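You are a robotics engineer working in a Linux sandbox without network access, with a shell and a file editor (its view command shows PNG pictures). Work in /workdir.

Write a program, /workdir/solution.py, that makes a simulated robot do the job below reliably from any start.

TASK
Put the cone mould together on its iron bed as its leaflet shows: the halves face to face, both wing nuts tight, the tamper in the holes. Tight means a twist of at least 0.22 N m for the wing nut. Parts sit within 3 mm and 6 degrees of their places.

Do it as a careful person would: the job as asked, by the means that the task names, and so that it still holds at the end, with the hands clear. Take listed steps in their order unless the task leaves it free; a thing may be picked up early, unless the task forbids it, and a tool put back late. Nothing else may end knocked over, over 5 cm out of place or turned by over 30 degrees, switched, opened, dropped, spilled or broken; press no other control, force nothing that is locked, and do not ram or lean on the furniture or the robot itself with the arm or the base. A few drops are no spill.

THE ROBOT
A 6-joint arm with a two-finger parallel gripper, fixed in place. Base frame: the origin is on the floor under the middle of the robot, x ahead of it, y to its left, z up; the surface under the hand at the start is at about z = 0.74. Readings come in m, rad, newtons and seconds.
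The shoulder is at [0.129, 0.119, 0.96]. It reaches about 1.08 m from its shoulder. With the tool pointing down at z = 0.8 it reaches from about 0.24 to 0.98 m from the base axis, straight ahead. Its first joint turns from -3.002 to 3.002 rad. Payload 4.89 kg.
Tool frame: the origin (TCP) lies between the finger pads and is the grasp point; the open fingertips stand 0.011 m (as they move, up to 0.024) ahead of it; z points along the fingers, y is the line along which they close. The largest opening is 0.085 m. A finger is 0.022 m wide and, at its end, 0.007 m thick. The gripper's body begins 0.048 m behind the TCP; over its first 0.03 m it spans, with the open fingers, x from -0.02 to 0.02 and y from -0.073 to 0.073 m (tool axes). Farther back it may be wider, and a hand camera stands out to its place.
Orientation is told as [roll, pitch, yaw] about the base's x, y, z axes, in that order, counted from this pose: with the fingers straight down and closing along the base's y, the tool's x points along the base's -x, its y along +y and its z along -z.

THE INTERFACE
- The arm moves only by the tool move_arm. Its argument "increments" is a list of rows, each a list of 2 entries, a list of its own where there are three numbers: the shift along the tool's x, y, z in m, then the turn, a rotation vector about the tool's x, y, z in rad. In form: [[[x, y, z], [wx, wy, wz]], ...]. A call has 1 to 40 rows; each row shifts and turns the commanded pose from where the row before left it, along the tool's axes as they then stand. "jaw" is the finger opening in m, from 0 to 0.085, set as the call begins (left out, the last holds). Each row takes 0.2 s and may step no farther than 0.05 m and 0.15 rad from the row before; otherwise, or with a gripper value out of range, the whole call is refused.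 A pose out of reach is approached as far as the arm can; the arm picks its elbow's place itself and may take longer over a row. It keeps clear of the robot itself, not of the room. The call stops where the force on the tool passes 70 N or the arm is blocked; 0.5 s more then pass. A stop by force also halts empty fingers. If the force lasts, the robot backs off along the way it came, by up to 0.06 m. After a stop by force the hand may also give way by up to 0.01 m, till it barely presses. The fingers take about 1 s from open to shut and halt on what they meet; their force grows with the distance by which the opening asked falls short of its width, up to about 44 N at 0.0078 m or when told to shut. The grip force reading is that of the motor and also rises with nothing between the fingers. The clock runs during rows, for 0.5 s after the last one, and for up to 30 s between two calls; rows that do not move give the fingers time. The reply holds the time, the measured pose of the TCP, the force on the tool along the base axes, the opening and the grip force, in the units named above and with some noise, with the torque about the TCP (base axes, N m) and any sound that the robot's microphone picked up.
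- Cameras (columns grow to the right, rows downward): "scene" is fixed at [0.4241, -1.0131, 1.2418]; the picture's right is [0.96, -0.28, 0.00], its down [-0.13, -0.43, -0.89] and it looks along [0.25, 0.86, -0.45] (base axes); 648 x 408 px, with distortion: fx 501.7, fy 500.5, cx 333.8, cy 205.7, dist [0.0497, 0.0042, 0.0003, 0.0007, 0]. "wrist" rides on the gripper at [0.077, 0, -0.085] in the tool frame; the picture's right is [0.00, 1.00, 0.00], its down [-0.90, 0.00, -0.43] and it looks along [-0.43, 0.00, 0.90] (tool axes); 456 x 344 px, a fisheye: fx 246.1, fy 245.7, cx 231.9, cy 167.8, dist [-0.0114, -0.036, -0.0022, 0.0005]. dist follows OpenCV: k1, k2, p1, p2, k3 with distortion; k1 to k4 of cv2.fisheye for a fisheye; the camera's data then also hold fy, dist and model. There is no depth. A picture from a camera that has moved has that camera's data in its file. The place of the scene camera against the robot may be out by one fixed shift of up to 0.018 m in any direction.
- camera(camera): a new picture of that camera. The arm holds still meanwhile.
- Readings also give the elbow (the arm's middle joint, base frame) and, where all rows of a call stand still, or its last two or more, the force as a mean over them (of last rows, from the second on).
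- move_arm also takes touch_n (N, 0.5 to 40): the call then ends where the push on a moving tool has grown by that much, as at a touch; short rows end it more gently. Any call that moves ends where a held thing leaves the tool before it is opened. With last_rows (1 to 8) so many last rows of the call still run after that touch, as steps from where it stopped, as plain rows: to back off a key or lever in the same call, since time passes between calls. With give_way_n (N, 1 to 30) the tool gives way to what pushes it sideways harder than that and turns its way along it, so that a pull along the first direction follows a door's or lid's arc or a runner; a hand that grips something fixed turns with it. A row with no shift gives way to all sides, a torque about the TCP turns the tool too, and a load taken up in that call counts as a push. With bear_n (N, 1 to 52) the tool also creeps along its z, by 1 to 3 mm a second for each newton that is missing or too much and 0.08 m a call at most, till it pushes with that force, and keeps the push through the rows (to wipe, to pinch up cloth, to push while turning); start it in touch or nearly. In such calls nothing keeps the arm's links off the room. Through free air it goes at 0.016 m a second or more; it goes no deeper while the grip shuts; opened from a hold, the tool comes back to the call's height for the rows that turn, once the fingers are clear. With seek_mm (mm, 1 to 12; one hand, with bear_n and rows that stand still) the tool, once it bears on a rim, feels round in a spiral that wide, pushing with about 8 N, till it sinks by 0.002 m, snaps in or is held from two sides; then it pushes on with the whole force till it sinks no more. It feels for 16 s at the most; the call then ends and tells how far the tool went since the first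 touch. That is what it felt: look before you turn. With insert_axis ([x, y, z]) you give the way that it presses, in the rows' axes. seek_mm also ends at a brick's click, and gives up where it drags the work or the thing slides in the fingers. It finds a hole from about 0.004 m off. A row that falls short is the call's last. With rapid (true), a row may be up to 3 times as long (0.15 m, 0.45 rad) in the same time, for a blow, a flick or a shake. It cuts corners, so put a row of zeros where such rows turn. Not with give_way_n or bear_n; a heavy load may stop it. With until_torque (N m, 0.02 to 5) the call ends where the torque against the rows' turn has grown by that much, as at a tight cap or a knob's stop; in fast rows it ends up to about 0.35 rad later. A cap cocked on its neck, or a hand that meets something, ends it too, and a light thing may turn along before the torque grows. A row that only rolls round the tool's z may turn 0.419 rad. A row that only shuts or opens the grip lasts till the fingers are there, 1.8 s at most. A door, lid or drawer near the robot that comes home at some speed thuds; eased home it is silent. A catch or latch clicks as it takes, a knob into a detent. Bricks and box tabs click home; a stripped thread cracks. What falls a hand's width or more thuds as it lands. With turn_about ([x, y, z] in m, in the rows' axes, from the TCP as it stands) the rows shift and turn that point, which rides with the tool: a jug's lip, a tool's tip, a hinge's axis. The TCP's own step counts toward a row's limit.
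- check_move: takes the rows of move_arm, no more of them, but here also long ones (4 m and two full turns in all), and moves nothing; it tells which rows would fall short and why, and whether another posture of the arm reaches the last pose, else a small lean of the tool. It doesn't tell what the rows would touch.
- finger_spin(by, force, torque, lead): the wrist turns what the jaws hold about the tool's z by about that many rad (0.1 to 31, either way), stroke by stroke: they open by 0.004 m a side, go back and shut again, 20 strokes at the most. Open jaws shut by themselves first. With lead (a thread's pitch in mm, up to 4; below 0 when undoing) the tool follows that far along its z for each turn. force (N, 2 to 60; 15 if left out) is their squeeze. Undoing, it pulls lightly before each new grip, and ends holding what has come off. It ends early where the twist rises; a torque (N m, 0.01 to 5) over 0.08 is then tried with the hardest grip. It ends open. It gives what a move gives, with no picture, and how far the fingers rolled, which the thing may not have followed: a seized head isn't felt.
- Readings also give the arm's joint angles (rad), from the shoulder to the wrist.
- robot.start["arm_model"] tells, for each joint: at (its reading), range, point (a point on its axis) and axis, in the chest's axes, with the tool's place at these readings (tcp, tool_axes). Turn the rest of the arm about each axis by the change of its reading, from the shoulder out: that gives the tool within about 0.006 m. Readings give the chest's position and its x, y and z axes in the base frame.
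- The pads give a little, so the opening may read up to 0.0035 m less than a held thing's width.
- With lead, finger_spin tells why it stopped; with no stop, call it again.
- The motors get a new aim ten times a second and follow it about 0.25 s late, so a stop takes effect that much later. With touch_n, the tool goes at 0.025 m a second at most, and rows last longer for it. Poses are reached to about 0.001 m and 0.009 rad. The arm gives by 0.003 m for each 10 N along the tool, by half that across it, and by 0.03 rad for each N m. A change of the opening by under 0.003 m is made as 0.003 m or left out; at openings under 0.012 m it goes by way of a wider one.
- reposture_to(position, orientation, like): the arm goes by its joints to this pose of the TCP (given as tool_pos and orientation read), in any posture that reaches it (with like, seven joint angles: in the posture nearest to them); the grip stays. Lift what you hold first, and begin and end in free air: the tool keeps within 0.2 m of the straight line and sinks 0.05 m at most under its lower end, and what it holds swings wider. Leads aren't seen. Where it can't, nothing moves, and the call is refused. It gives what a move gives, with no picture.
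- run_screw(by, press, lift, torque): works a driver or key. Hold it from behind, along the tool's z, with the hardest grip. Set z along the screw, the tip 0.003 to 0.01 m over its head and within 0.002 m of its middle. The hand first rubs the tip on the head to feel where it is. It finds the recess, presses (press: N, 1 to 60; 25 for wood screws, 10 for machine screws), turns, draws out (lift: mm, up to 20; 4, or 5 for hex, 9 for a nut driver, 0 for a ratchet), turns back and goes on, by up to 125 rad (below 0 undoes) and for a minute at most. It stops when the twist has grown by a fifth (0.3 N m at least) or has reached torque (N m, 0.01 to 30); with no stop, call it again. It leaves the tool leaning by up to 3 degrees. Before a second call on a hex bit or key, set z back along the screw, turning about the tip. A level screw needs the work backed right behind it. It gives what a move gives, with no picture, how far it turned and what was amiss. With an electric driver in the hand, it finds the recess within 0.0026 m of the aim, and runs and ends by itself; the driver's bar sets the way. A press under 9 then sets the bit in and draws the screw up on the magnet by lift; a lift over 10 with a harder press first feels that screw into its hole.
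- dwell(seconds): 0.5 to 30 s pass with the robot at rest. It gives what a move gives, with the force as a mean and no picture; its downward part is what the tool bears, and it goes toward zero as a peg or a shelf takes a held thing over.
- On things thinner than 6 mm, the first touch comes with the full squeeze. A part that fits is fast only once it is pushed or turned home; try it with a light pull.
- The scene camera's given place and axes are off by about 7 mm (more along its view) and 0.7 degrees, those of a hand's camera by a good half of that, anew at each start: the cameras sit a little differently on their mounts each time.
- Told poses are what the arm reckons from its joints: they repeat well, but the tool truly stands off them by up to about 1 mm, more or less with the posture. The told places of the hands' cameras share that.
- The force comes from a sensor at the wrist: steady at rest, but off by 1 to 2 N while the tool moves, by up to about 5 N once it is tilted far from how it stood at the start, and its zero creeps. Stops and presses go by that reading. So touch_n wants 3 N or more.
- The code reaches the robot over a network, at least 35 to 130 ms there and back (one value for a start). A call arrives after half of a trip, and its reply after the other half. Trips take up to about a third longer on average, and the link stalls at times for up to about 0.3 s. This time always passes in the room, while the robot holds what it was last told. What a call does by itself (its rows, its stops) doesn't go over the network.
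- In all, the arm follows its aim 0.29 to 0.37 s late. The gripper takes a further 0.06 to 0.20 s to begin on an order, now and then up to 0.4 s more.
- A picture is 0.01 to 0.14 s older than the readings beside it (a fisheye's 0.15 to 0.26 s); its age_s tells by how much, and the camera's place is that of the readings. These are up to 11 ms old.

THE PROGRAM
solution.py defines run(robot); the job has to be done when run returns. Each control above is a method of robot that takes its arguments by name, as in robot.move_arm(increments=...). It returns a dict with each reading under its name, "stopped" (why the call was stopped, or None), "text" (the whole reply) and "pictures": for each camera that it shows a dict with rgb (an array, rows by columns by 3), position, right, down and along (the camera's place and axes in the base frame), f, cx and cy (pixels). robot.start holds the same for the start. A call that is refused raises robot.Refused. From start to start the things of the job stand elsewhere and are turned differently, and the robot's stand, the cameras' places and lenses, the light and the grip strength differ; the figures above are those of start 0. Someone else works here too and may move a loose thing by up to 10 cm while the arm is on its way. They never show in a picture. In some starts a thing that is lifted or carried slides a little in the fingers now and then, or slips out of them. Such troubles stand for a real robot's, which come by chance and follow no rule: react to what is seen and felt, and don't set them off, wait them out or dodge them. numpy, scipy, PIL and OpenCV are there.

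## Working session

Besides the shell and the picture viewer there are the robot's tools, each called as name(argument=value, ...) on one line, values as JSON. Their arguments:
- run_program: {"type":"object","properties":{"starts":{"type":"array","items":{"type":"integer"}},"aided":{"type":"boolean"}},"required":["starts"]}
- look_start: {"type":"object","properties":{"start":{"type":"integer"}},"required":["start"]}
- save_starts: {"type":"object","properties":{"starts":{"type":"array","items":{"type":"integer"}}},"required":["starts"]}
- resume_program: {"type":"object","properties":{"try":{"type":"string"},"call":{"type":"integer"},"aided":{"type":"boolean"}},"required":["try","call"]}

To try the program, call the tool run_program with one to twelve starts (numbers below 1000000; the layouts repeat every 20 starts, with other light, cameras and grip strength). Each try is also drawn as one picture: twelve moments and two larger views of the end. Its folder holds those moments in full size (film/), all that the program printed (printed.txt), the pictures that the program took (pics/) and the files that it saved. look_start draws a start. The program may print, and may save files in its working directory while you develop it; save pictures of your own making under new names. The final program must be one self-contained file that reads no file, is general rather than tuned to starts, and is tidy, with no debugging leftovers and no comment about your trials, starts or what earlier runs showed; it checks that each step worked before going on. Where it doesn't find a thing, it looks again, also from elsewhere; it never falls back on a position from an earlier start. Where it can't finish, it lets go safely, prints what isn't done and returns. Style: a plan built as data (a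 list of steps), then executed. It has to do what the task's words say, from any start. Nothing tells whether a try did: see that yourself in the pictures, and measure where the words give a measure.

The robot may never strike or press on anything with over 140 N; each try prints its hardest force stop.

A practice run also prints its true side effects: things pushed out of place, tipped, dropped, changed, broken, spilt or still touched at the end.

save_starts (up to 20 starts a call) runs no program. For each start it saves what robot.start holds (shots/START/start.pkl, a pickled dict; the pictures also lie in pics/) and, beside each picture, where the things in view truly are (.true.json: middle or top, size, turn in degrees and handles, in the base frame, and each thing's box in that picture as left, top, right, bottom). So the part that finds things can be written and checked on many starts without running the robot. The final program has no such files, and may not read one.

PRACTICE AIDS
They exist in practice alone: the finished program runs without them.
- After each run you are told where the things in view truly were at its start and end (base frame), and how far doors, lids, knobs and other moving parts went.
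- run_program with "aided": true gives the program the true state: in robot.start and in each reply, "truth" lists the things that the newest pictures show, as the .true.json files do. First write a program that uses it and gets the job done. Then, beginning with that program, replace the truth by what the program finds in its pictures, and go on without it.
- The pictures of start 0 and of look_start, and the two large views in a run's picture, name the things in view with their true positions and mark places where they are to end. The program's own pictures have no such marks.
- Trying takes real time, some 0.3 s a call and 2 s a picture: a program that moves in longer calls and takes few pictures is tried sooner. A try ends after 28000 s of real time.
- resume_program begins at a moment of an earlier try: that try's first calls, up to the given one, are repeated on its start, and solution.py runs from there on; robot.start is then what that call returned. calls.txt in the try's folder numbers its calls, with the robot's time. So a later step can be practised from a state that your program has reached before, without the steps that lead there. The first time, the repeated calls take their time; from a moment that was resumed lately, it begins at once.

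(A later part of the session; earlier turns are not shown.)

```bash
cd /workdir; cat src/c_vision.py
```

```text
# ------------------------------------------------------------------ pictures and model fitting

MOUNT_SLACK = np.array([0.004, 0.004, 0.004, 0.007, 0.007, 0.007])
FLAT = np.array([0.02, 0.02, 1e-5, 1e-5, 1e-5, 0.5])
FREE = np.array([0.02, 0.02, 0.005, 0.2, 0.2, 0.5])

# log(red / green), log(blue / green) and log(green), less the table's; then the spread of each
PALETTE = np.array([
    [(0.00, 0.00, -0.10), (0.035, 0.035, 0.35)],
    [(0.92, -0.25, -0.70), (0.17, 0.09, 0.35)],
    [(0.30, -0.63, -0.15), (0.08, 0.16, 0.40)],
    [(0.47, -0.29, -0.70), (0.07, 0.08, 0.35)],
    [(0.46, -0.50, -0.20), (0.05, 0.07, 0.30)],
    [(0.17, -0.06, -0.68), (0.04, 0.04, 0.22)],
    [(0.19, -0.10, 0.15), (0.05, 0.05, 0.35)]])


@dataclass(eq=False)
class Body:
    """A shape at a pose. It is expected at anchor, within slack (shift, then turn, in base axes)."""
    shape: Shape
    pose: np.ndarray
    slack: np.ndarray = field(default_factory=FREE.copy)
    anchor: np.ndarray = None

    def __post_init__(self):
        self.anchor = self.pose if self.anchor is None else self.anchor


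class View:
    """One picture. A wrist picture has the tool's pose, and a mount that corrects the camera's place."""

    def __init__(self, picture, tool=None, opening=None, mount=np.eye(4)):
        self.picture, self.tool, self.opening, self.mount = picture, tool, opening, mount
        self.rgb = cv2.GaussianBlur(picture["rgb"].astype(np.float32), (0, 0), 0.6)
        self.clear = np.zeros(self.rgb.shape[:2], bool)
        self.clear[3:-3, 3:-3] = True
        if tool is None:
            self.told, self.blockers = np.eye(4), []
            self.told[:3] = np.transpose([picture[key] for key in ("right", "down", "along", "position")])
        else:
            self.told, self.blockers = tool @ CAMERA, [Body(hand_shape(round(opening / MM)), tool)]
            rows, columns = np.indices(self.clear.shape)
            self.clear &= np.hypot(columns - picture["cx"], rows - picture["cy"]) < 0.95 * picture["f"]

    def colours(self):
        """For each colour of the palette, how likely each pixel is of it. The table is the bright, blue tint."""
        logs = np.log(self.rgb + 8)
        tints = logs[..., [0, 2, 1]] - logs[..., 1:2] * np.float32([1, 1, 0])
        sample = tints[self.clear][::3]
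        weights = np.clip(sample[:, 1] - sample[:, 0], 0, 0.4) ** 3 * np.exp(2 * sample[:, 2])
        counts, *bins = np.histogram2d(sample[:, 0], sample[:, 1], 100, [(-0.7, 0.3), (-0.4, 0.6)], weights=weights)
        peak = np.unravel_index(ndimage.gaussian_filter(counts, 1.5).argmax(), counts.shape)
        table = sample[np.abs(sample[:, :2] - [bins[0][peak[0]], bins[1][peak[1]]]).max(1) < 0.04]
        tints -= np.float32([*np.median(table[:, :2], 0), np.percentile(table[:, 2], 60)])
        odds = np.array([np.exp(-0.5 * np.sum(((tints - mean) / spread) ** 2, 2)) / spread.prod()
                         for mean, spread in np.float32(PALETTE)])
        return (odds / (odds.sum(0) + 2.0)).astype(np.float16)

    @property
    def pose(self):
        return self.told @ self.mount

    def lens(self, points):
        x, y, z = np.moveaxis(points, -1, 0)
        k = self.picture["dist"]
        if self.picture["model"] == "fisheye":
            radius = np.hypot(x, y) + 1e-12
            angle = np.arctan2(radius, z)
            scale = angle * np.polyval([k[3], k[2], k[1], k[0], 1], np.minimum(angle, 1.4) ** 2) / radius
            u, v = x * scale, y * scale
        else:
            x, y = x / np.maximum(z, 1e-3), y / np.maximum(z, 1e-3)
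            square = x * x + y * y
            scale = np.polyval([k[4], k[1], k[0], 1], np.minimum(square, 2.0))
            u = x * scale + 2 * k[2] * x * y + k[3] * (square + 2 * x * x)
            v = y * scale + k[2] * (square + 2 * y * y) + 2 * k[3] * x * y
        return np.stack([self.picture["cx"] + self.picture["f"] * u, self.picture["cy"] + self.picture["fy"] * v], -1)

    def project(self, points):
        return self.lens(carry(inverse(self.pose), points))

    def at(self, image, pixels):
        """The image's values at the nearest pixels."""
        height, width = image.shape[:2]
        return image[np.clip(np.rint(pixels[..., 1]), 0, height - 1).astype(int),
                     np.clip(np.rint(pixels[..., 0]), 0, width - 1).astype(int)]

    def sees(self, points, blockers):
        seen = self.at(self.clear, self.project(points))
        for body in [*blockers, *self.blockers]:
            if seen.any():
                back = inverse(body.pose)
                seen[seen] = ~body.shape.hides(carry(back, self.pose[:3, 3]), carry(back, points[seen]))
        return seen

    def cover(self, pose, solids):
        """The pixels that solids, given by their corners, take up, with a little margin."""
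        mask = np.zeros(self.clear.shape, np.uint8)
        for corners in solids:
            points = np.vstack([corners] + [(corners + np.roll(corners, by, 0)) / 2 for by in (1, len(corners) // 2)])
            cv2.fillConvexPoly(mask, cv2.convexHull(np.int32(np.rint(self.project(carry(pose, points))))), 1)
        return cv2.dilate(mask, np.ones((3, 3), np.uint8)) > 0

    def agreement(self, body, blockers):
        """How many points of the body's skin have the right colour, and how many show.

        Steel mirrors the table unless it faces up, and looks like iron in the shade."""
        shape = body.shape
        points, normals = carry(body.pose, shape.skin), shape.normals @ body.pose[:3, :3].T
        shown = np.sum(normals * unit(self.pose[:3, 3] - points), 1) > 0.3
        shown &= (shape.colours != STEEL) | (normals[:, 2] > 0.5)
        shown[shown] = self.sees(points[shown], [body] + [b for b in blockers if b is not body])
        seen = self.at(self.colours.transpose(1, 2, 0), self.project(points[shown])).astype(float)
        seen[:, STEEL] += seen[:, IRON]
        return np.array([seen[np.arange(len(seen)), shape.colours[shown]].sum(), len(seen)])


class Trace:
    """The visible edges of a body in one view, and the steps in colour found across each."""

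    def __init__(self, body, view, blockers, reach):
        self.body, self.view = body, view
        points, tangents = body.shape.edges(carry(inverse(body.pose), view.pose[:3, 3]))
        seen = view.sees(carry(body.pose, points), [body] + [b for b in blockers if b is not body])
        self.points = points[seen]
        pixels = view.project(carry(body.pose, self.points))
        along = view.project(carry(body.pose, self.points + MM * tangents[seen])) - pixels
        self.size = np.minimum(np.linalg.norm(along, axis=1) * body.shape.spacing / 2.5, 1.0)
        along = unit(along)
        self.normals = along[:, ::-1] * [1, -1]
        offsets = np.arange(-reach - 1.0, reach + 1.1, 0.5)
        self.steps = np.zeros((len(pixels), len(offsets) - 4))
        self.strength = np.zeros_like(self.steps)
        if not len(pixels):
            return
        across = (pixels[:, None] + offsets[:, None] * self.normals[:, None]).astype(np.float32)
        profile = sum(cv2.remap(view.rgb, across + (slide * along[:, None]).astype(np.float32), None, cv2.INTER_CUBIC)
                      for slide in (-1, 0, 1)) / 3
        slope = np.linalg.norm(profile[:, 2:] - profile[:, :-2], axis=2)
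        before, here, after = slope[:, :-2], slope[:, 1:-1], slope[:, 2:]
        peak = (here > before) & (here >= after) & view.at(view.clear, across[:, 2:-2])
        fine = 0.25 * (after - before) / np.maximum(2 * here - before - after, 1e-6)
        self.steps = np.sum(pixels * self.normals, 1)[:, None] + offsets[2:-2] + np.where(peak, fine, 0)
        self.strength = np.where(peak, here ** 2 / (here ** 2 + 8.0 ** 2) * (1 + here / 100), 0)

    def match(self, spread):
        """For each edge point: how far off (px) its likeliest step lies, and how much that counts."""
        pixels = self.view.project(carry(self.body.pose, self.points))
        misses = self.steps - np.sum(pixels * self.normals, 1)[:, None]
        weights = self.strength / (1 + (misses / spread) ** 2) ** 2
        best = np.arange(len(misses)), weights.argmax(1)
        return misses[best], weights[best] * self.size

    def slopes(self):
        """How each miss changes with a nudge of the body, and with one of the camera on its mount."""
        camera = self.view.pose
        places = carry(self.body.pose, self.points)
        local = carry(inverse(camera), places)
        pixels = self.view.lens(local)
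        rate = np.stack([np.sum((self.view.lens(local + 1e-6 * axis) - pixels) * self.normals, 1) / 1e-6
                         for axis in (X, Y, Z)], 1)
        outer = rate @ camera[:3, :3].T
        return (np.c_[outer, np.cross(places - self.body.pose[:3, 3], outer)],
                -np.c_[rate, np.cross(local, rate)])


def scan(body, views, others, reach):
    """Tries many nudges of about that size at once, and takes the one that lays most edge on steps in colour."""
    ranges = [np.linalg.norm(view.pose[:3, 3] - carry(body.pose, body.shape.middle)) for view in views]
    pixel = min(ranges) / views[0].picture["f"]
    traces = [Trace(body, view, others, int(3 * reach / pixel) + 3) for view in views]
    slopes = np.vstack([trace.slopes()[0] for trace in traces])
    strength = np.vstack([np.minimum(trace.strength, 1.2) * trace.size[:, None] for trace in traces])
    radius = np.linalg.norm(body.shape.skin - body.shape.middle, axis=1).max()
    scatter = np.minimum(body.slack, np.repeat([reach, reach / radius], 3))
    random, best, width = np.random.default_rng(0), np.zeros((1, 6)), strength.shape[1]
    for share in (1, 0.5, 0.3, 0.15) if len(slopes) else ():
        lobe = -(np.arange(-8, 9) / (2 + 0.8 * share * reach / pixel)) ** 2
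        table = np.exp(ndimage.grey_dilation(np.log(strength + 1e-3), structure=lobe[None]))
        nudges = np.vstack([best, best[random.integers(len(best), size=700)] + random.normal(size=(700, 6)) * scatter * share])
        cells = np.clip(np.rint(2 * nudges @ slopes.T).astype(int) + width // 2, 0, width - 1)
        best = nudges[np.argsort(-table[np.arange(len(table)), cells].sum(1))[:8]]
    body.pose = nudged(body.pose, best[0])


def refine(sightings, others=(), spreads=(2, 1.5, 1, 0.7, 0.7), mount=None):
    """Moves bodies, and the camera on its mount if that is given, till their edges lie on those in the views.

    sightings maps each body to its views. Gives for each body how much edge was found, and how much sought."""
    bodies, found = list(sightings), {}
    size = 6 * len(bodies) + 6
    for spread in spreads:
        stiffness, pull = np.zeros((size, size)), np.zeros(size)
        stiffness[-6:, -6:] = np.diag(MOUNT_SLACK ** -2.0) * (1e12 if mount is None else 1)
        if mount is not None:
            pull[-6:] = difference(np.eye(4), mount) / MOUNT_SLACK ** 2
        for index, body in enumerate(bodies):
            own = np.arange(6 * index, 6 * index + 6)
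            both = np.r_[own, size - 6:size]
            stiffness[own, own] += body.slack ** -2.0
            pull[own] += difference(body.anchor, body.pose) / body.slack ** 2
            hits = total = 0.0
            for view in sightings[body]:
                trace = Trace(body, view, others, max(2.0, 2 * spread))
                if len(trace.points):
                    misses, weights = trace.match(spread)
                    slopes = np.hstack(trace.slopes())
                    stiffness[np.ix_(both, both)] += slopes.T @ (slopes * weights[:, None])
                    pull[both] += slopes.T @ (weights * misses)
                    hits, total = hits + np.minimum(weights, trace.size).sum(), total + trace.size.sum()
            found[body] = hits, total + 5
        step = np.linalg.solve(stiffness, pull).reshape(-1, 6)
        for body, nudge in zip(bodies, step):
            body.pose = nudged(body.pose, nudge)
        if mount is not None:
            mount[:] = mount @ nudged(np.eye(4), step[-1])
    return found
```

```bash
cd /workdir; cat src/c_wsearch.py src/d_hand.py src/e_space.py
```

```text
# ------------------------------------------------------------------ finding things

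class Hull:
    """A box of voxels on the table, and the colours that the views see through each of them."""

    def __init__(self, views, frame, low, high, step):
        self.views, self.frame, self.step = views, frame @ shift(*low, step / 2), step
        self.size = tuple(np.ceil(np.subtract(high, [*low, 0]) / step).astype(int))
        self.points = carry(self.frame, np.indices(self.size).reshape(3, -1).T * step)
        self.pixels, self.weights = [], []
        for view in views:
            clear = view.clear.copy()
            for hand in view.blockers:
                clear &= ~view.cover(hand.pose, hand.shape.corners[:8])
            pixels = view.at(np.arange(clear.size, dtype=np.int32).reshape(clear.shape), view.project(self.points))
            ranges = np.linalg.norm(self.points - view.pose[:3, 3], axis=1)
            self.pixels.append(pixels)
            self.weights.append(np.float32(clear.ravel()[pixels] / np.clip(ranges / 0.2, 1, 2)))
        self.total = np.maximum(sum(self.weights), min(0.5 * len(views), 1.2))
        self.table = self.share([view.colours[TABLE] for view in views])
        patches = ndimage.label(ndimage.binary_opening(self.table[..., 0] > 0.6, iterations=2))[0]
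        cells = np.argwhere((patches > 0) & (np.bincount(patches.ravel())[patches] * step ** 2 > 0.002))
        self.top = np.zeros(self.size[:2], np.uint8)
        if len(cells):
            cv2.fillConvexPoly(self.top, cv2.convexHull(np.int32(cells[:, ::-1])), 1)

    def share(self, images):
        """The mean over the views of the images' values at each voxel."""
        seen = sum(weights * image.ravel()[pixels] for image, pixels, weights in zip(images, self.pixels, self.weights))
        return (seen / self.total).reshape(self.size)

    def evidence(self, colour, known):
        """Where the colour shows, apart from the known things that have it."""
        images = [view.colours[colour].copy() for view in self.views]
        for view, image in zip(self.views, images):
            shade = view.colours[IRON].copy() if colour == STEEL else None
            for body in known:
                solids, paints = body.shape.corners, body.shape.paints
                image[view.cover(body.pose, [s for s, paint in zip(solids, paints) if paint in (colour, None)])] = 0
                if shade is not None:
                    shade[view.cover(body.pose, solids)] = 0
            image += 0 if shade is None else shade
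        return self.share(images)


class Search:
    """Looks for a shape in a hull: its colours should show just inside its skin, and not just outside."""

    YAWS = np.arange(36) * np.pi / 18

    def __init__(self, hull, shape, known):
        self.hull, self.shape, self.known = hull, shape, known
        colours, layers = np.unique(shape.colours, return_inverse=True)
        picks = np.random.default_rng(0).permutation(len(shape.skin))[:200]
        inner, outer = ((shape.skin + depth * shape.normals)[picks] for depth in (-1.2 * MM, 3 * MM + hull.step))
        self.probes, self.layers = np.vstack([inner, outer]) - shape.middle, np.tile(layers[picks], 2)
        self.signs = np.r_[np.ones(len(picks)), -0.7 * (shape.distance(outer) > hull.step / 2)] / len(picks)
        self.margin = int(np.linalg.norm(self.probes, axis=1).max() / hull.step) + 2
        evidence = np.array([hull.evidence(colour, known) for colour in colours])
        self.promise = ndimage.maximum_filter(evidence[np.bincount(layers).argmax()], 5) * hull.top[..., None]
        rim, none = (self.margin, self.margin), (0, 0)
        self.evidence = np.pad(np.pad(evidence, [none, rim, rim, none], "edge"), [none, none, none, rim])

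    def guesses(self, stances):
        """Scores and poses: the best place for each stance, at each yaw that is better than its neighbours."""
        step, strides = self.hull.step, np.array(self.evidence.strides) // self.evidence.itemsize
        guesses = []
        for stance in stances:
            layer = min(int(carry(stance, self.shape.middle)[2] / step), self.hull.size[2] - 1)
            seeds = level(np.argwhere(self.promise[..., layer] > 0.25), layer)
            starts, round_ = (seeds + self.margin) @ strides[1:], []
            for pose in [turn(Z, yaw) @ stance for yaw in self.YAWS] if len(seeds) else ():
                offsets = np.c_[self.layers, np.rint(self.probes @ pose[:3, :3].T / step).astype(int)] @ strides
                scores = self.evidence.ravel()[starts[:, None] + offsets] @ self.signs
                x, y, _ = seeds[scores.argmax()] * step - carry(pose, self.shape.middle)
                round_.append((scores.max(), self.hull.frame @ shift(x, y, -step / 2) @ pose))
            guesses += [guess for index, guess in enumerate(round_)
                        if round_[index - 1][0] < guess[0] >= round_[(index + 1) % len(round_)][0]]
        return sorted(guesses, key=lambda guess: -guess[0])

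    def climb(self, pose):
        """The best pose nearby, free to lean."""
        centred = inverse(self.hull.frame) @ pose @ shift(*self.shape.middle)
        random, spread = np.random.default_rng(0), np.repeat([5 * MM, 0.25], 3)
        for _ in range(12):
            steps = random.normal(size=(150, 6)) * spread
            turns = Rotation.from_rotvec(steps[:, 3:]).as_matrix() @ centred[:3, :3]
            places = self.probes @ turns.transpose(0, 2, 1) + centred[:3, 3] + steps[:, None, :3]
            cells = [np.broadcast_to(self.layers, places.shape[:2]), *np.moveaxis(places / self.hull.step + self.margin, 2, 0)]
            best = steps[np.argsort(ndimage.map_coordinates(self.evidence, cells, order=1) @ self.signs)[-15:]]
            centred, spread = nudged(centred, best.mean(0)), 0.4 * spread + 0.6 * best.std(0)
        return self.hull.frame @ centred @ shift(*-self.shape.middle)

    def find(self, stances, loose=True, places=5):
        """The best fit of the shape to the pictures, if any is good."""
        fits = []
        while len(fits) < places and not any(fit.good and fit.edges > 0.52 for fit in fits):
            guesses = self.guesses(stances)
            if not guesses or guesses[0][0] < 0.08:
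                break
            spot = carry(guesses[0][1], self.shape.middle)
            rivals = [pose for score, pose in guesses if score > 0.6 * guesses[0][0]
                      and np.linalg.norm((carry(pose, self.shape.middle) - spot)[:2]) < 0.03][:8]
            views, reach = best_views(self.hull.views, spot, 4, self.known), self.hull.step
            best = max(Fit(Body(self.shape, pose, FLAT), views, self.known, reach) for pose in rivals)
            if loose:
                starts = [best.body.pose] + [self.climb(pose) for pose in rivals[:4] if best.edges < 0.62]
                leaning = max(Fit(Body(self.shape, pose, FREE), views, self.known, reach) for pose in starts)
                best = leaning if leaning.edges > 1.12 * best.edges else best
            fits.append(best)
            self.promise[np.linalg.norm((self.hull.points - spot)[:, :2], axis=1).reshape(self.hull.size) < 0.025] = 0
        return max((fit for fit in fits if fit.good), key=lambda fit: fit.edges, default=None)


def best_views(views, spot, count, blockers):
    """The views that show the spot largest."""
    def cost(view):
        return np.linalg.norm(spot - view.pose[:3, 3]) + (not view.sees(spot[None], blockers)[0])
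    return sorted(views, key=cost)[:count]


class Fit:
    """A body fitted to views, with the shares of its edges and of its colour that show where they should."""

    def __init__(self, body, views, others, reach=0.0):
        self.body = body
        if reach:
            scan(body, views, others, reach)
        hits, sought = refine({body: views}, others)[body]
        right, shown = sum(view.agreement(body, others) for view in views)
        self.edges, self.colour, self.merit = hits / sought, right / (shown + 3), hits - 0.35 * sought
        skin = carry(body.pose, body.shape.skin)
        sunk = min([skin[:, 2].min() - TABLE_Z] + [other.shape.distance(carry(inverse(other.pose), skin)).min()
                                                   for other in others if other is not body])
        self.good = self.edges > 0.3 and self.colour > 0.5 and sunk > -4 * MM

    def __lt__(self, other):
        return (self.good, self.merit) < (other.good, other.merit)


# ------------------------------------------------------------------ moving the hand

class Hand:
    """The arm, the gripper and the wrist camera, driven by poses of the TCP."""

    def __init__(self, robot):
        self.robot, self.arm, self.mount = robot, Arm(robot.start), np.eye(4)
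        self.note(robot.start)

    def note(self, reply):
        self.reply, self.opening, self.force = reply, reply["width"], np.array(reply["wrist_force"])
        self.pose = shift(*reply["tool_pos"])
        self.pose[:3, :3] = Rotation.from_euler("xyz", reply["orientation"]).as_matrix() @ DOWN[:3, :3]

    def rows(self, rows, **options):
        """Runs rows of shift and turn in the tool's axes. True if nothing stopped them."""
        rows = [[list(map(float, row[:3])), list(map(float, row[3:]))] for row in rows]
        for first in range(0, len(rows), 40):
            self.note(self.robot.move_arm(increments=rows[first:first + 40], **options))
            if self.reply["stopped"]:
                return False
        return True

    def move(self, *poses, stride=0.04, swing=0.13, still=0, **options):
        """Goes through the poses in straight lines."""
        rows, at = [], self.pose
        for pose in poses:
            step = difference(pose, at)
            count = int(max(np.linalg.norm(step[:3]) / stride, np.linalg.norm(step[3:]) / swing)) + 1
            for _ in range(count):
                rows.append((step.reshape(2, 3) @ at[:3, :3]).ravel() / count)
                at = nudged(at, step / count)
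        return self.rows(rows + [np.zeros(6)] * still, **options)

    def settle(self, pose, back=8 * MM, within=0.3 * MM, tries=4):
        """Comes down to the pose, over again till the joints' friction is made up for."""
        for _ in range(tries):
            self.move(shift(z=back) @ pose, pose, stride=0.008, still=1)
            off, askew = apart(self.pose, pose)
            if off < within and askew < 10 * within:
                break

    def jaws(self, opening, wait=2):
        self.rows([np.zeros(6)] * wait, jaw=float(np.clip(opening, 0, WIDEST)))

    def weigh(self):
        """The mean force on the tool at rest."""
        self.note(self.robot.dwell(seconds=0.5))
        return self.force

    def look(self):
        return View(self.robot.camera(camera="wrist")["pictures"]["wrist"], self.pose, self.opening, self.mount)


# ------------------------------------------------------------------ keeping clear

FAR = 0.03


class Space:
    """Points that the hand and its load keep away from, besides the table."""

    def __init__(self, arm, points):
        self.arm, self.points = arm, points

    def gap(self, tool, opening, load=None):
        """The room left round the hand at this pose, up to FAR; below zero if it is out of reach."""
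        solved = self.arm.solve(tool)
        if solved is None:
            return -1.0
        hand, local = hand_shape(round(opening / MM)), carry(inverse(tool), self.points)
        near = local[(np.abs(local[:, :2]).max(1) < 0.13) & (local[:, 2] < 0.06)]
        tips, bulk = (carry(tool, np.vstack(corners))[:, 2].min() - TABLE_Z
                      for corners in (hand.corners[:4], hand.corners[4:]))
        gaps = [FAR, tips + 4 * MM, bulk, hand.distance(near).min(initial=FAR), solved[1][:, 2].min() - TABLE_Z - 0.07]
        tall = self.points[self.points[:, 2] > solved[1][:, 2].min() - 0.1]
        gaps.append(np.linalg.norm(tall[:, None] - solved[1], axis=2).min(initial=1) - 0.07)
        if load is not None:
            gaps.append(self.gap_round(load.shape, tool @ load.pose))
        return min(gaps)

    def gap_round(self, shape, pose):
        corners, local = np.vstack(shape.corners), carry(inverse(pose), self.points)
        near = local[np.all((local > corners.min(0) - FAR) & (local < corners.max(0) + FAR), 1)]
        return shape.distance(near).min(initial=FAR)

    def line(self, start, end):
        """Poses along the straight line, turning the way that the joints can."""
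        first, last = self.arm.solve(start, True)[0], self.arm.solve(end, True)[0]
        count = int(max(np.abs(last - first).max() / 0.12, apart(start, end)[0] / 0.03)) + 1
        poses = []
        for share in np.arange(1, count) / count:
            poses.append(self.arm.forward(first + share * (last - first)))
            poses[-1][:3, 3] = start[:3, 3] + share * (end - start)[:3, 3]
        return poses + [end]

    def over(self, pose, height):
        """The pose raised to the height, and drawn in as far as the arm needs."""
        inward = unit((self.arm.points[0] - pose[:3, 3]) * [1, 1, 0])
        for pull in np.arange(0, 0.3, 0.015):
            raised = shift(*pull * inward + Z * max(0.0, height - pose[2, 3])) @ pose
            if self.arm.solve(raised):
                break
        return raised

    def route(self, start, end, opening, load=None, wanted=0.015):
        """The lowest way from start to end that leaves enough room, or else the roomiest."""
        need = min(wanted, self.gap(end, opening, load) - MM)
        best = -np.inf, None
        for rise in (None, 0.0, 0.03, 0.06, 0.1, 0.15, 0.22):
            stops = [] if rise is None else [self.over(pose, max(start[2, 3], end[2, 3]) + rise) for pose in (start, end)]
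            stops = [start, *stops, end]
            poses = [pose for a, b in zip(stops, stops[1:]) if max(apart(a, b)) > 1e-4 for pose in self.line(a, b)]
            spare = min((self.spare(pose, opening, load, need, start, end) for pose in poses), default=0.0)
            if spare >= 0:
                return poses
            best = max(best, (spare, poses), key=lambda option: option[0])
        return best[1] if best[0] > 4 * MM - need else None

    def spare(self, pose, opening, load, need, start, end):
        """Room beyond the need; away from both ends the way also leads over whatever may lie on the table."""
        lowest = carry(pose, np.vstack(hand_shape(round(opening / MM)).corners))[:, 2].min()
        if load is not None:
            lowest = min(lowest, carry(pose @ load.pose, np.vstack(load.shape.corners))[:, 2].min())
        away = min(np.linalg.norm((pose - other)[:2, 3]) for other in (start, end))
        return min(self.gap(pose, opening, load) - min(need, apart(pose, start)[0] / 4),
                   lowest - TABLE_Z - min(0.06, 0.008 + away))

    def vantage(self, target, distance, azimuth, opening=WIDEST):
        """A pose from which the wrist camera looks at the target, as nearly along the azimuth as can be."""
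        options = itertools.product(np.arange(-7, 9) * np.pi / 8, (0, -0.2, 0.2, -0.4, -0.6), (1, 1.2, 1.5, 1.9))
        for swing, lean, longer in sorted(options, key=lambda o: abs(o[0]) + 2 * abs(o[1]) + 2 * o[2]):
            pose = turn(Z, azimuth + swing) @ DOWN @ turn(Y, lean)
            pose[:3, 3] = target - carry(pose @ CAMERA, Z * distance * longer)
            if pose[2, 3] > TABLE_Z + 0.07 and self.gap(pose, opening) > 0.02:
                return pose
        return None
```

```bash
cd /workdir; for f in dev/t8.py dev/det.sh dev/data.py dev/lib.py dev/build.sh dev/fake.py dev/x_common.py dev/x_fetch.py dev/x_state.py; do echo "#### $f"; cat $f; done; tail -40 solution.py
```

```text
#### dev/t8.py
from data import *
import sys
Q=np.pi/2
def st(k,*rots): return [SH[k].standing(r) for r in rots]
I=np.eye(4)
ST=dict(bed=[I],rest=[I],half=st('half',I,turn(X,Q),turn(X,-Q),turn(X,2*Q),turn(Y,Q),turn(Y,-Q)),clamp=st('clamp',I,turn(X,Q),turn(Y,Q),turn(Y,-Q)),plate=st('plate',I,turn(X,Q)),
  nut=st('nut',turn(X,Q),I),tamper=st('tamper',turn(X,Q),turn(X,2*Q),I))
LEAF=leaflet_shape()
TN={'half':'mould half','clamp':'end clamp','plate':'filling plate','nut':'wing nut','tamper':'pin tamper'}
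CEN=dict(half=(0,.008,.023),clamp=(-.0155,0,.017),plate=(0,0,.005),nut=(0,0,.011),tamper=(0,0,-.008))
out={}
for i in map(int,sys.argv[1].split(',')):
    t0=time.time(); S=survey(i); V=S['V']; mount=S['mount']
    sc=View(S['start']['pictures']['scene']); H=Hull([sc],shift(z=TABLE_Z),(-.4,-1.1),(1.2,1.2,.04),.008)
    g=Search(H,SH['bed'],[]).guesses([I]); first=g[0][1]; t1=time.time()
    H=Hull(V[:3],first,(-.3,-.3),(.3,.3,.05),.006); f=Search(H,SH['bed'],[]); g2=f.guesses([I]); bed=Body(SH['bed'],g2[0][1],FLAT)
    refine({bed:V[:3]},[],(4,3,2,1.5,1),mount)
    pads=Body(pads_shape(V[0].opening),np.eye(4),np.full(6,1e-5)); pv=[View(v.picture,np.eye(4),v.opening,mount) for v in V[:4]]
    refine({bed:V[:-4]},[],(5,4,3,2),mount); q=refine({bed:V[:-4],pads:pv},[],(4,3,2,1.5,1,1,.7,.7),mount)
    txt='%d scene %.2f/%.2f off %.0f | bed %.2f q %.2f pads %.2f'%(i,g[0][0],max([s for s,p in g if apart(p,first)[0]>.1]+[0]),apart(first,bed.pose)[0]*1000,g2[0][0],q[bed][0]/q[bed][1],q[pads][0]/q[pads][1])
    known=[bed]; names=['bed']; H=Hull(V[:-4],bed.pose,(-.8,-.4),(.8,.4,.016),.008)
    for _ in range(3):
        f=Search(H,LEAF,known).find([I],False,1)
        if f is None: break
        known.append(f.body); names.append('leaflet'); txt+=' | leaf %.2f %.2f %s %.0f'%(f.edges,f.colour,(carry(inverse(bed.pose),f.body.pose[:3,3])[:2]*1000).round(),np.degrees(heading((inverse(bed.pose)@f.body.pose)[:3,0])))
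    H=Hull(V,bed.pose,(-.38,-.32),(.38,.32,.07),.004)
    for k in ('rest','half','half','clamp','clamp','plate','tamper','nut','nut'):
        f=Search(H,SH[k],known).find(ST[k],k!='rest')
        if f is None: txt+=' | %s NONE'%k; continue
        known.append(f.body); names.append(k); txt+=' | %s %.2f %.2f'%(k,f.edges,f.colour)+('' if f.body.slack is FLAT else ' L')
        if k in TN:
            c=carry(f.body.pose,CEN[k]); t=min([t for t in S['things'] if t['name']==TN[k]],key=lambda t:np.linalg.norm(c-t['centre']))
            da=(np.degrees(heading(f.body.pose[:3,0]))-t['yaw']+180)%360-180
            if k in('plate','tamper','nut'): da=(da+90)%180-90
            txt+=' %.1fmm %.0fd'%(np.linalg.norm(c-t['centre'])*1000,da)
    print(txt,'t %.0f'%(time.time()-t0),flush=True)
    pickle.dump(dict(mount=mount,things=[(n,b.pose) for n,b in zip(names,known)]),open('/workdir/dev/found%d.pkl'%i,'wb'))
#### dev/det.sh
export OPENBLAS_NUM_THREADS=1; cd /workdir/dev
(python t8.py ${1:-0,2,4,6,8,10,12,14,16,18} > /tmp/a0 2>&1 & python t8.py ${2:-1,3,5,7,9,11,13,15,17,19} > /tmp/a1 2>&1; wait); sort -n /tmp/a0 /tmp/a1 | sed 's/scene.*off//; s/ 0\./ ./g; s/-0d/0d/g; s/ 0d//g; s/mm//g; s/  */ /g; s/ | /|/g'
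#### dev/data.py
from lib import *
import re,time
_F=FLAT; exec(open('/workdir/dev/x_common.py').read()); FLAT=_F
FILES={}
for f in sorted(glob.glob('/workdir/runs/01[456]_*/survey.pkl')): FILES[int(re.search(r'start(\d+)',f).group(1))%20]=f
def survey(i,mount=None):
    S=pickle.load(open(FILES[i],'rb')); mount=np.eye(4) if mount is None else mount; V=[]
    for p,T,o in S['views']:
        V.append(View(p,T,o,mount))
    S['V']=V; S['mount']=mount
    d={}
    for t in S['start']['truth']+sum(S['truth'],[]): d[(t['name'],tuple(t['centre']))]=t
    S['things']=list(d.values()); return S
def ortho(views,frame,x0,x1,y0,y1,res,z=0):
    xs,ys=np.arange(x0,x1,res),np.arange(y1,y0,-res); G=np.stack([*np.meshgrid(xs,ys),np.full((len(ys),len(xs)),z)],-1); P=carry(frame,G.reshape(-1,3))
    best=np.zeros(len(P)); im=np.zeros((len(P),3))
    for v in views:
        px=v.project(P); d=P-v.pose[:3,3]; w=(-unit(d)[:,2])**3/np.linalg.norm(d,axis=1)*v.at(v.clear,px)*((px[:,1]<200)|(np.abs(px[:,0]-232)<60)&(px[:,1]<270))
        c=cv2.remap(v.rgb,px.reshape(len(ys),len(xs),2).astype(np.float32),None,cv2.INTER_LINEAR).reshape(-1,3); m=w>best; im[m]=c[m]; best[m]=w[m]
    return im.reshape(len(ys),len(xs),3).astype(np.uint8)
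def draw(v,bodies,s=2,col=(255,0,255)):
    im=cv2.resize(v.picture['rgb'],None,fx=s,fy=s,interpolation=cv2.INTER_CUBIC)
    for b in bodies:
        t=Trace(b,v,bodies,2.0)
        for p in v.project(carry(b.pose,t.points)): cv2.circle(im,(int((p[0]+.5)*s),int((p[1]+.5)*s)),0,col,1)
    return im

COL=np.array([(40,90,200),(255,0,0),(255,255,0),(0,255,255),(255,140,0),(0,170,0),(255,255,255)],float)
def paint(v): return np.einsum('chw,ck->hwk',v.colours.astype(np.float32),COL).clip(0,255).astype(np.uint8)
SH['leaflet']=leaflet_shape()
def found(i):
    F=pickle.load(open('/workdir/dev/found%d.pkl'%i,'rb')); S=survey(i,F['mount']); S['B']=[Body(SH[n],T) for n,T in F['things']]; S['N']=[n for n,T in F['things']]; return S
#### dev/lib.py
import sys,glob,os; sys.path.insert(0,'/workdir/dev')
os.environ['OPENBLAS_NUM_THREADS']='1'
from mont import *
import cam
exec(''.join(open(f).read() for f in sorted(glob.glob('/workdir/src/[a-z]_*.py'))))
np.set_printoptions(precision=3,suppress=True,linewidth=170)
def show(T): return f"{(T[:3,3]*1000).round(1)} {np.degrees(Rotation.from_matrix(T[:3,:3]).as_euler('xyz')).round(1)}"
def label(im,t): im=np.ascontiguousarray(im); cv2.putText(im,str(t),(4,16),0,.55,(255,255,0),1,cv2.LINE_AA); return im
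#### dev/build.sh
#!/bin/bash
cd /workdir; cat src/[a-e]_*.py "$@" > solution.py
#### dev/fake.py
from lib import *
class Fake:
    def __init__(s,i):
        s.start=cam.start(i); s.start['truth']=cam.truth(i); s.arm=Arm(s.start); s.t=0; s.w=.085
        s.pose=shift(*s.start['tool_pos']); s.pose[:3,:3]=Rotation.from_euler('xyz',s.start['orientation']).as_matrix()@DOWN[:3,:3]
    def rep(s):
        r=dict(s.start); r.update(tool_pos=list(s.pose[:3,3]),orientation=list(Rotation.from_matrix(s.pose[:3,:3]@DOWN[:3,:3].T).as_euler('xyz')),time=s.t,width=s.w,stopped=None,text=''); return r
    def move_arm(s,increments,jaw=None,**k):
        for a,b in increments:
            assert np.linalg.norm(a)<=.05 and np.linalg.norm(b)<=.42
            s.pose=s.pose@shift(*a)@turn(b); s.t+=.2
        if jaw is not None: s.w=jaw
        return s.rep()
    def camera(s,camera): return dict(pictures=s.start['pictures'],truth=s.start['truth'])
#### dev/x_common.py

import pickle
np.set_printoptions(precision=2,suppress=True,linewidth=170)
SH=dict(bed=bed_shape(),rest=rest_shape(),half=half_shape(),clamp=clamp_shape(),plate=plate_shape(),nut=nut_shape(),tamper=tamper_shape())
FLAT=np.array([.02,.02,.001,.003,.003,.5])
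LOG=[]
def from_truth(t):
    T=shift(*t['centre'])@turn(Z,np.radians(t['yaw'])); n=t['name']
    if n=='mould half': return Body(SH['half'],T@shift(0,-.008,-.023),FLAT)
    if n=='end clamp': return Body(SH['clamp'],T@shift(.0155,0,-.017),FLAT)
    if n=='filling plate': return Body(SH['plate'],T@shift(0,0,-.005),FLAT)
    if n=='wing nut': return Body(SH['nut'],T@turn(X,np.pi/2)@shift(z=-.011),FLAT*[1,1,1,20,20,1])
    if n=='pin tamper': return Body(SH['tamper'],T@turn(X,np.pi/2)@shift(z=.008),FLAT*[1,1,1,20,20,1])
def show(T): return f"{T[:3,3]*1000} {np.degrees(Rotation.from_matrix(T[:3,:3]).as_euler('xyz'))}"
def eye(target,dist,yaw,lean=0.0):
    T=turn(Z,yaw)@DOWN@turn(Y,lean)
    T[:3,3]=np.array(target)-carry(T@CAMERA,[0,0,dist]); return T
def say(h,tag): print(tag,'t',h.reply['time'],h.pose[:3,3]*1000,np.array(h.reply['orientation']).round(3).tolist(),'F',h.force,'T',h.reply['wrist_torque'],'w',h.opening,'g',h.reply['grasp_force'],h.reply['stopped'],[l for l in h.reply['text'].split('\n') if not any(l.startswith(k) for k in ('time','tool_pos','orientation','wrist_','width','grasp_f','joint','elbow','chest','stopped in','truth'))])
def snap(h,tag,scene=False):
    v=View(h.robot.camera(camera='scene')['pictures']['scene']) if scene else h.look()
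    LOG.append(dict(tag=tag,picture=v.picture,tool=v.tool,opening=h.opening,mount=h.mount.copy())); pickle.dump(LOG,open('log.pkl','wb')); return v
def goto(h,T,z=0.93):
    up=lambda P:shift(z=max(0,z-P[2,3]))@P
    a,b=h.arm.solve(up(h.pose)),h.arm.solve(up(T))
    if a is None or b is None: return h.move(up(h.pose),up(T),T,still=2)
    n=int(np.abs(b[0]-a[0]).max()/0.12)+1
    return h.move(up(h.pose),*[h.arm.forward(a[0]+(b[0]-a[0])*k/n) for k in range(1,n)],up(T),T,still=2)
def setup(robot):
    h=Hand(robot); W={k:[] for k in SH}
    seen=set()
    for t in robot.start['truth']:
        b=from_truth(t)
        if b and tuple(t['centre']) not in seen:
            seen.add(tuple(t['centre'])); W[[k for k in SH if SH[k] is b.shape][0]].append(b)
    W['bed']=[Body(SH['bed'],shift(.775,-.340,.74)@turn(Z,np.pi/2),FLAT)]
    W['rest']=[Body(SH['rest'],shift(.775,-.16,.74),FLAT)]
    return h,W
def in_hand(v):
    u=View(v.picture,np.eye(4),v.mount); u.blockers=[Body(v.blockers[0].shape,np.eye(4))]; return u
def calibrate(h,W):
    bed=W['bed'][0]; views=[]; allb=sum(W.values(),[])
    for yaw,lean in ((0,0),(1.5,0),(-1.5,0),(0.7,-0.3)):
        goto(h,eye(bed.pose[:3,3]+[0,0,.02],0.25,yaw,lean),0.9); views.append(snap(h,'cal'))
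    pads=Body(pads_shape(h.opening),np.eye(4),np.full(6,1e-5))
    pv=[View(v.picture,np.eye(4),h.mount) for v in views]
    print(refine({bed:views},allb,(8,6,4,3,2)).values())
    print(refine({bed:views,pads:pv},allb,(3,2,2,1.5,1,1,.7,.7),h.mount).values())
    print('mount',difference(h.mount,np.eye(4))*1000,'bed',show(bed.pose))
def regard(h,W,b,yaw,dist=0.17):
    allb=sum(W.values(),[]); c=carry(b.pose,b.shape.skin.mean(0))
    goto(h,eye(c,dist,yaw),0.88); v=snap(h,'regard'); old=b.pose
    print('regard',list(refine({b:[v]},allb,(8,6,4,3,2,1.5,1,1,.7)).values()),show(b.pose),difference(b.pose,old)*1000)
def grip(contact,closing,lean=0.0,depth=0.02,width=0.02):
    # tool pose in the part's frame: tips `depth` beyond the contact, down the part's z
    return shift(*contact)@turn(Z,closing)@DOWN@turn(Y,lean)@shift(z=depth-tip_depth(width))
def best(h,cands):
    ok=[(abs(h.arm.solve(T)[0][5]),i) for i,T in enumerate(cands) if h.arm.solve(T) is not None]
    return min(ok)[1]
#### dev/x_fetch.py
def fetch(h,W,b,gs,goal,opening,lift=.05):
    cost=[max(abs(h.arm.solve(T@g)[0][5]) if h.arm.solve(T@g) else 9 for T in (b.pose,goal)) for g in gs]; g=gs[int(np.argmin(cost))]
    T=b.pose@g; regard(h,W,b,heading(-T[:3,0])); T=b.pose@g
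    h.move(shift(z=.05)@T,jaw=opening); h.move(T,stride=.015,still=1); print(h.weigh())
    h.jaws(0,1); say(h,'shut'); held=inverse(h.pose)@b.pose
    h.move(shift(z=.03)@h.pose,stride=.01); print('weight',h.weigh())
    goto(h,shift(z=lift)@goal@inverse(held),0.92); v=snap(h,'hover')
    hb=Body(b.shape,held,np.array([.003,.0005,.003,.01,.05,.01])); print(refine({hb:[in_hand(v)]}).values(),difference(hb.pose,held)*1000)
    bed=W['bed'][0]; b.pose=h.pose@hb.pose; old=bed.pose; bed.anchor=old; print(refine({bed:[v]},sum(W.values(),[]),(2,1.5,1,1,.7)).values(),difference(bed.pose,old)*1000)
    return hb.pose
def cloud(W,skip): return np.vstack([carry(b.pose,np.vstack([b.shape.skin,b.shape.points])) for b in sum(W.values(),[]) if b is not skip])
def room(h,T,opening,C):
    if h.arm.solve(T) is None: return -1
    S=hand_shape(round(opening/MM)); P=carry(inverse(T),C); P=P[(np.abs(P[:,:2]).max(1)<.12)&(P[:,2]<.05)]
    low=min(carry(T,c)[:,2].min() for i,c in enumerate(S.corners) if i not in (0,1,3,4))-.74
    return min(low,S.distance(P).min() if len(P) else 1)
def tipgrip(contact,tilt,flip,c,d,width):
    # closing along the part's x; tool comes from direction z tilted by `tilt` toward +y
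    T=shift(*contact)@turn(X,-tilt)@turn(Z,np.pi/2)@DOWN@shift(c,0,d-tip_depth(width))
    return T@turn(Z,np.pi*flip)
#### dev/x_state.py

STATE=([[0.9999990260315337, 0.0010410046273586157, 0.000929647971231414, -0.0005684682190316574], [-0.0010432284435062473, 0.9999965882185383, 0.0023948331251815785, 0.0010225630948193455], [-0.0009271517671105984, -0.002395800627895703, 0.9999967002590319, 0.0007940106484965865], [0.0, 0.0, 0.0, 1.0]], {'bed': [[[-0.0006650504571634177, -0.9999914812711874, -0.00407370751852551, 0.7760668752374656], [0.9999996375205485, -0.000667210689655331, 0.000528950535169825, -0.3410971938279756], [-0.0005316640503865709, -0.004073354263094979, 0.9999915625235976, 0.7393988253982858], [0.0, 0.0, 0.0, 1.0]]], 'rest': [[[1.0, 0.0, 0.0, 0.775], [0.0, 1.0, 0.0, -0.16], [0.0, 0.0, 1.0, 0.74], [0.0, 0.0, 0.0, 1.0]]], 'half': [[[-0.003733153644727941, -0.9999832666030315, -0.004419284760507435, 0.774789904457546], [0.9999912752411704, -0.0037248274456660267, -0.0018907940234576415, -0.3401048674431267], [0.0018743013108845252, -0.00442630482791378, 0.9999884473433513, 0.7535399654071224], [0.0, 0.0, 0.0, 1.0]], [[0.003847895131987463, 0.9999870240446307, -0.0033384795066831647, 0.7752132673830577], [-0.9999906326053668, 0.0038412490980220078, -0.0019948701428425773, -0.34003332883250215], [-0.0019820203261028744, 0.003346124284939707, 0.9999924374952529, 0.7532105970513516], [0.0, 0.0, 0.0, 1.0]]], 'clamp': [[[-0.0010918236732166036, -0.9999958695018203, -0.0026587403718384382, 0.7753140791737679], [0.9999993766195558, -0.0010911980613705578, -0.00023674309192825416, -0.2514800027078126], [0.000233840901721898, -0.0026589971961439806, 0.9999964375198267, 0.7598296456547652], [0.0, 0.0, 0.0, 1.0]], [[-0.0020117834206150632, 0.9999897259586612, -0.004062105930491949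, 0.7758158487864276], [-0.9999979744504315, -0.002012017965121389, -5.365392271763816e-05, -0.4290438213245382], [-6.18264015833466e-05, 0.004061989762422869, 0.9999917481742872, 0.7600888932325486], [0.0, 0.0, 0.0, 1.0]]], 'plate': [[[0.15643446504023092, 0.9876883405951378, 0.0, 0.571], [-0.9876883405951378, 0.15643446504023092, 0.0, -0.45], [0.0, 0.0, 1.0, 0.74], [0.0, 0.0, 0.0, 1.0]]], 'nut': [[[0.6156614753256583, 4.825174235490828e-17, -0.7880107536067219, 0.7326681182896739], [-0.7880107536067219, 3.769839275579523e-17, -0.6156614753256583, -0.5012277237714178], [0.0, 0.9999999999999999, 6.123233995736765e-17, 0.748], [0.0, 0.0, 0.0, 1.0]], [[-0.5735764363510462, -5.015859645267623e-17, 0.8191520442889917, 0.6679893275128211], [0.8191520442889917, -3.512142734218271e-17, 0.5735764363510462, -0.4153093407998615], [0.0, 0.9999999999999999, 6.123233995736765e-17, 0.748], [0.0, 0.0, 0.0, 1.0]]], 'tamper': [[[0.03489949670250108, -6.119503887030809e-17, 0.9993908270190958, 0.5789951266161527], [0.9993908270190958, 2.136977846428578e-18, -0.03489949670250108, -0.14127919597362], [0.0, 1.0, 6.123233995736766e-17, 0.749], [0.0, 0.0, 0.0, 1.0]]]})

def restore(robot):
    h=Hand(robot); h.mount[:]=STATE[0]
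    return h,{k:[Body(SH[k],np.array(p),FLAT*([1,1,1,20,20,1] if k in ('nut','tamper') else 1)) for p in v] for k,v in STATE[1].items()}
def store(h,W): pickle.dump((h.mount,{k:[b.pose for b in v] for k,v in W.items()}),open('state.pkl','wb'))
    u=View(v.picture,np.eye(4),v.mount); u.blockers=[Body(v.blockers[0].shape,np.eye(4))]; return u
def calibrate(h,W):
    bed=W['bed'][0]; views=[]; allb=sum(W.values(),[])
    for yaw,lean in ((0,0),(1.5,0),(-1.5,0),(0.7,-0.3)):
        goto(h,eye(bed.pose[:3,3]+[0,0,.02],0.25,yaw,lean),0.9); views.append(snap(h,'cal'))
    pads=Body(pads_shape(h.opening),np.eye(4),np.full(6,1e-5))
    pv=[View(v.picture,np.eye(4),h.mount) for v in views]
    print(refine({bed:views},allb,(8,6,4,3,2)).values())
    print(refine({bed:views,pads:pv},allb,(3,2,2,1.5,1,1,.7,.7),h.mount).values())
    print('mount',difference(h.mount,np.eye(4))*1000,'bed',show(bed.pose))
def regard(h,W,b,yaw,dist=0.17):
    allb=sum(W.values(),[]); c=carry(b.pose,b.shape.skin.mean(0))
    goto(h,eye(c,dist,yaw),0.88); v=snap(h,'regard'); old=b.pose
    print('regard',list(refine({b:[v]},allb,(8,6,4,3,2,1.5,1,1,.7)).values()),show(b.pose),difference(b.pose,old)*1000)
def grip(contact,closing,lean=0.0,depth=0.02,width=0.02):
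    # tool pose in the part's frame: tips `depth` beyond the contact, down the part's z
    return shift(*contact)@turn(Z,closing)@DOWN@turn(Y,lean)@shift(z=depth-tip_depth(width))
def best(h,cands):
    ok=[(abs(h.arm.solve(T)[0][5]),i) for i,T in enumerate(cands) if h.arm.solve(T) is not None]
    return min(ok)[1]
def run(robot):
    h=Hand(robot); out=dict(start=robot.start,views=[],truth=[])
    T=[t for t in robot.start['truth'] if from_truth(t)]; c=np.mean([t['centre'] for t in T],0); c[2]=TABLE_Z
    sp=Space(h.arm,np.zeros((0,3))); az=heading(c-h.arm.points[0]); leaf=None
    def shot(P):
        R=None if P is None else sp.route(h.pose,P,.085)
        if R is None: print('no route'); return []
        if not h.move(*R,still=2) or apart(h.pose,P)[0]>.003: say(h,'shot')
        r=robot.camera(camera='wrist'); out['views'].append((r['pictures']['wrist'],h.pose,h.opening)); out['truth'].append(r['truth']); return r['truth']
    for k,d in enumerate((0,.9,-.9,1.8,-1.8)):
        if k>2 and leaf: break
        for t in shot(sp.vantage(c,.41,az+d)):
            if t['name']=='mould leaflet': leaf=t
    if leaf is None: print('no leaflet'); pickle.dump(out,open('survey.pkl','wb')); return
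    L=shift(*leaf['centre'][:2],.74)@turn(Z,np.radians(leaf['yaw']))
    S=leaflet_shape(); sp=Space(h.arm,np.vstack([carry(L@shift(x,-.0965),np.vstack([S.skin,S.points])) for x in (0,-.45,.45)]))
    bed=L@shift(.029,-.248)@turn(Z,np.radians(-2)); out['bed']=bed; az=heading(bed[:3,1])
    for d in (-1.57,-.5,.5,1.57): shot(sp.vantage(bed[:3,3]+[0,0,.02],.25,az+d))
    for x,y,d in ((-.22,0,.8),(-.17,-.14,0),(0,-.15,-.6),(.15,-.1,0)): shot(sp.vantage(carry(bed,[x,y,0]),.25,az+d))
    pickle.dump(out,open('survey.pkl','wb'))
```

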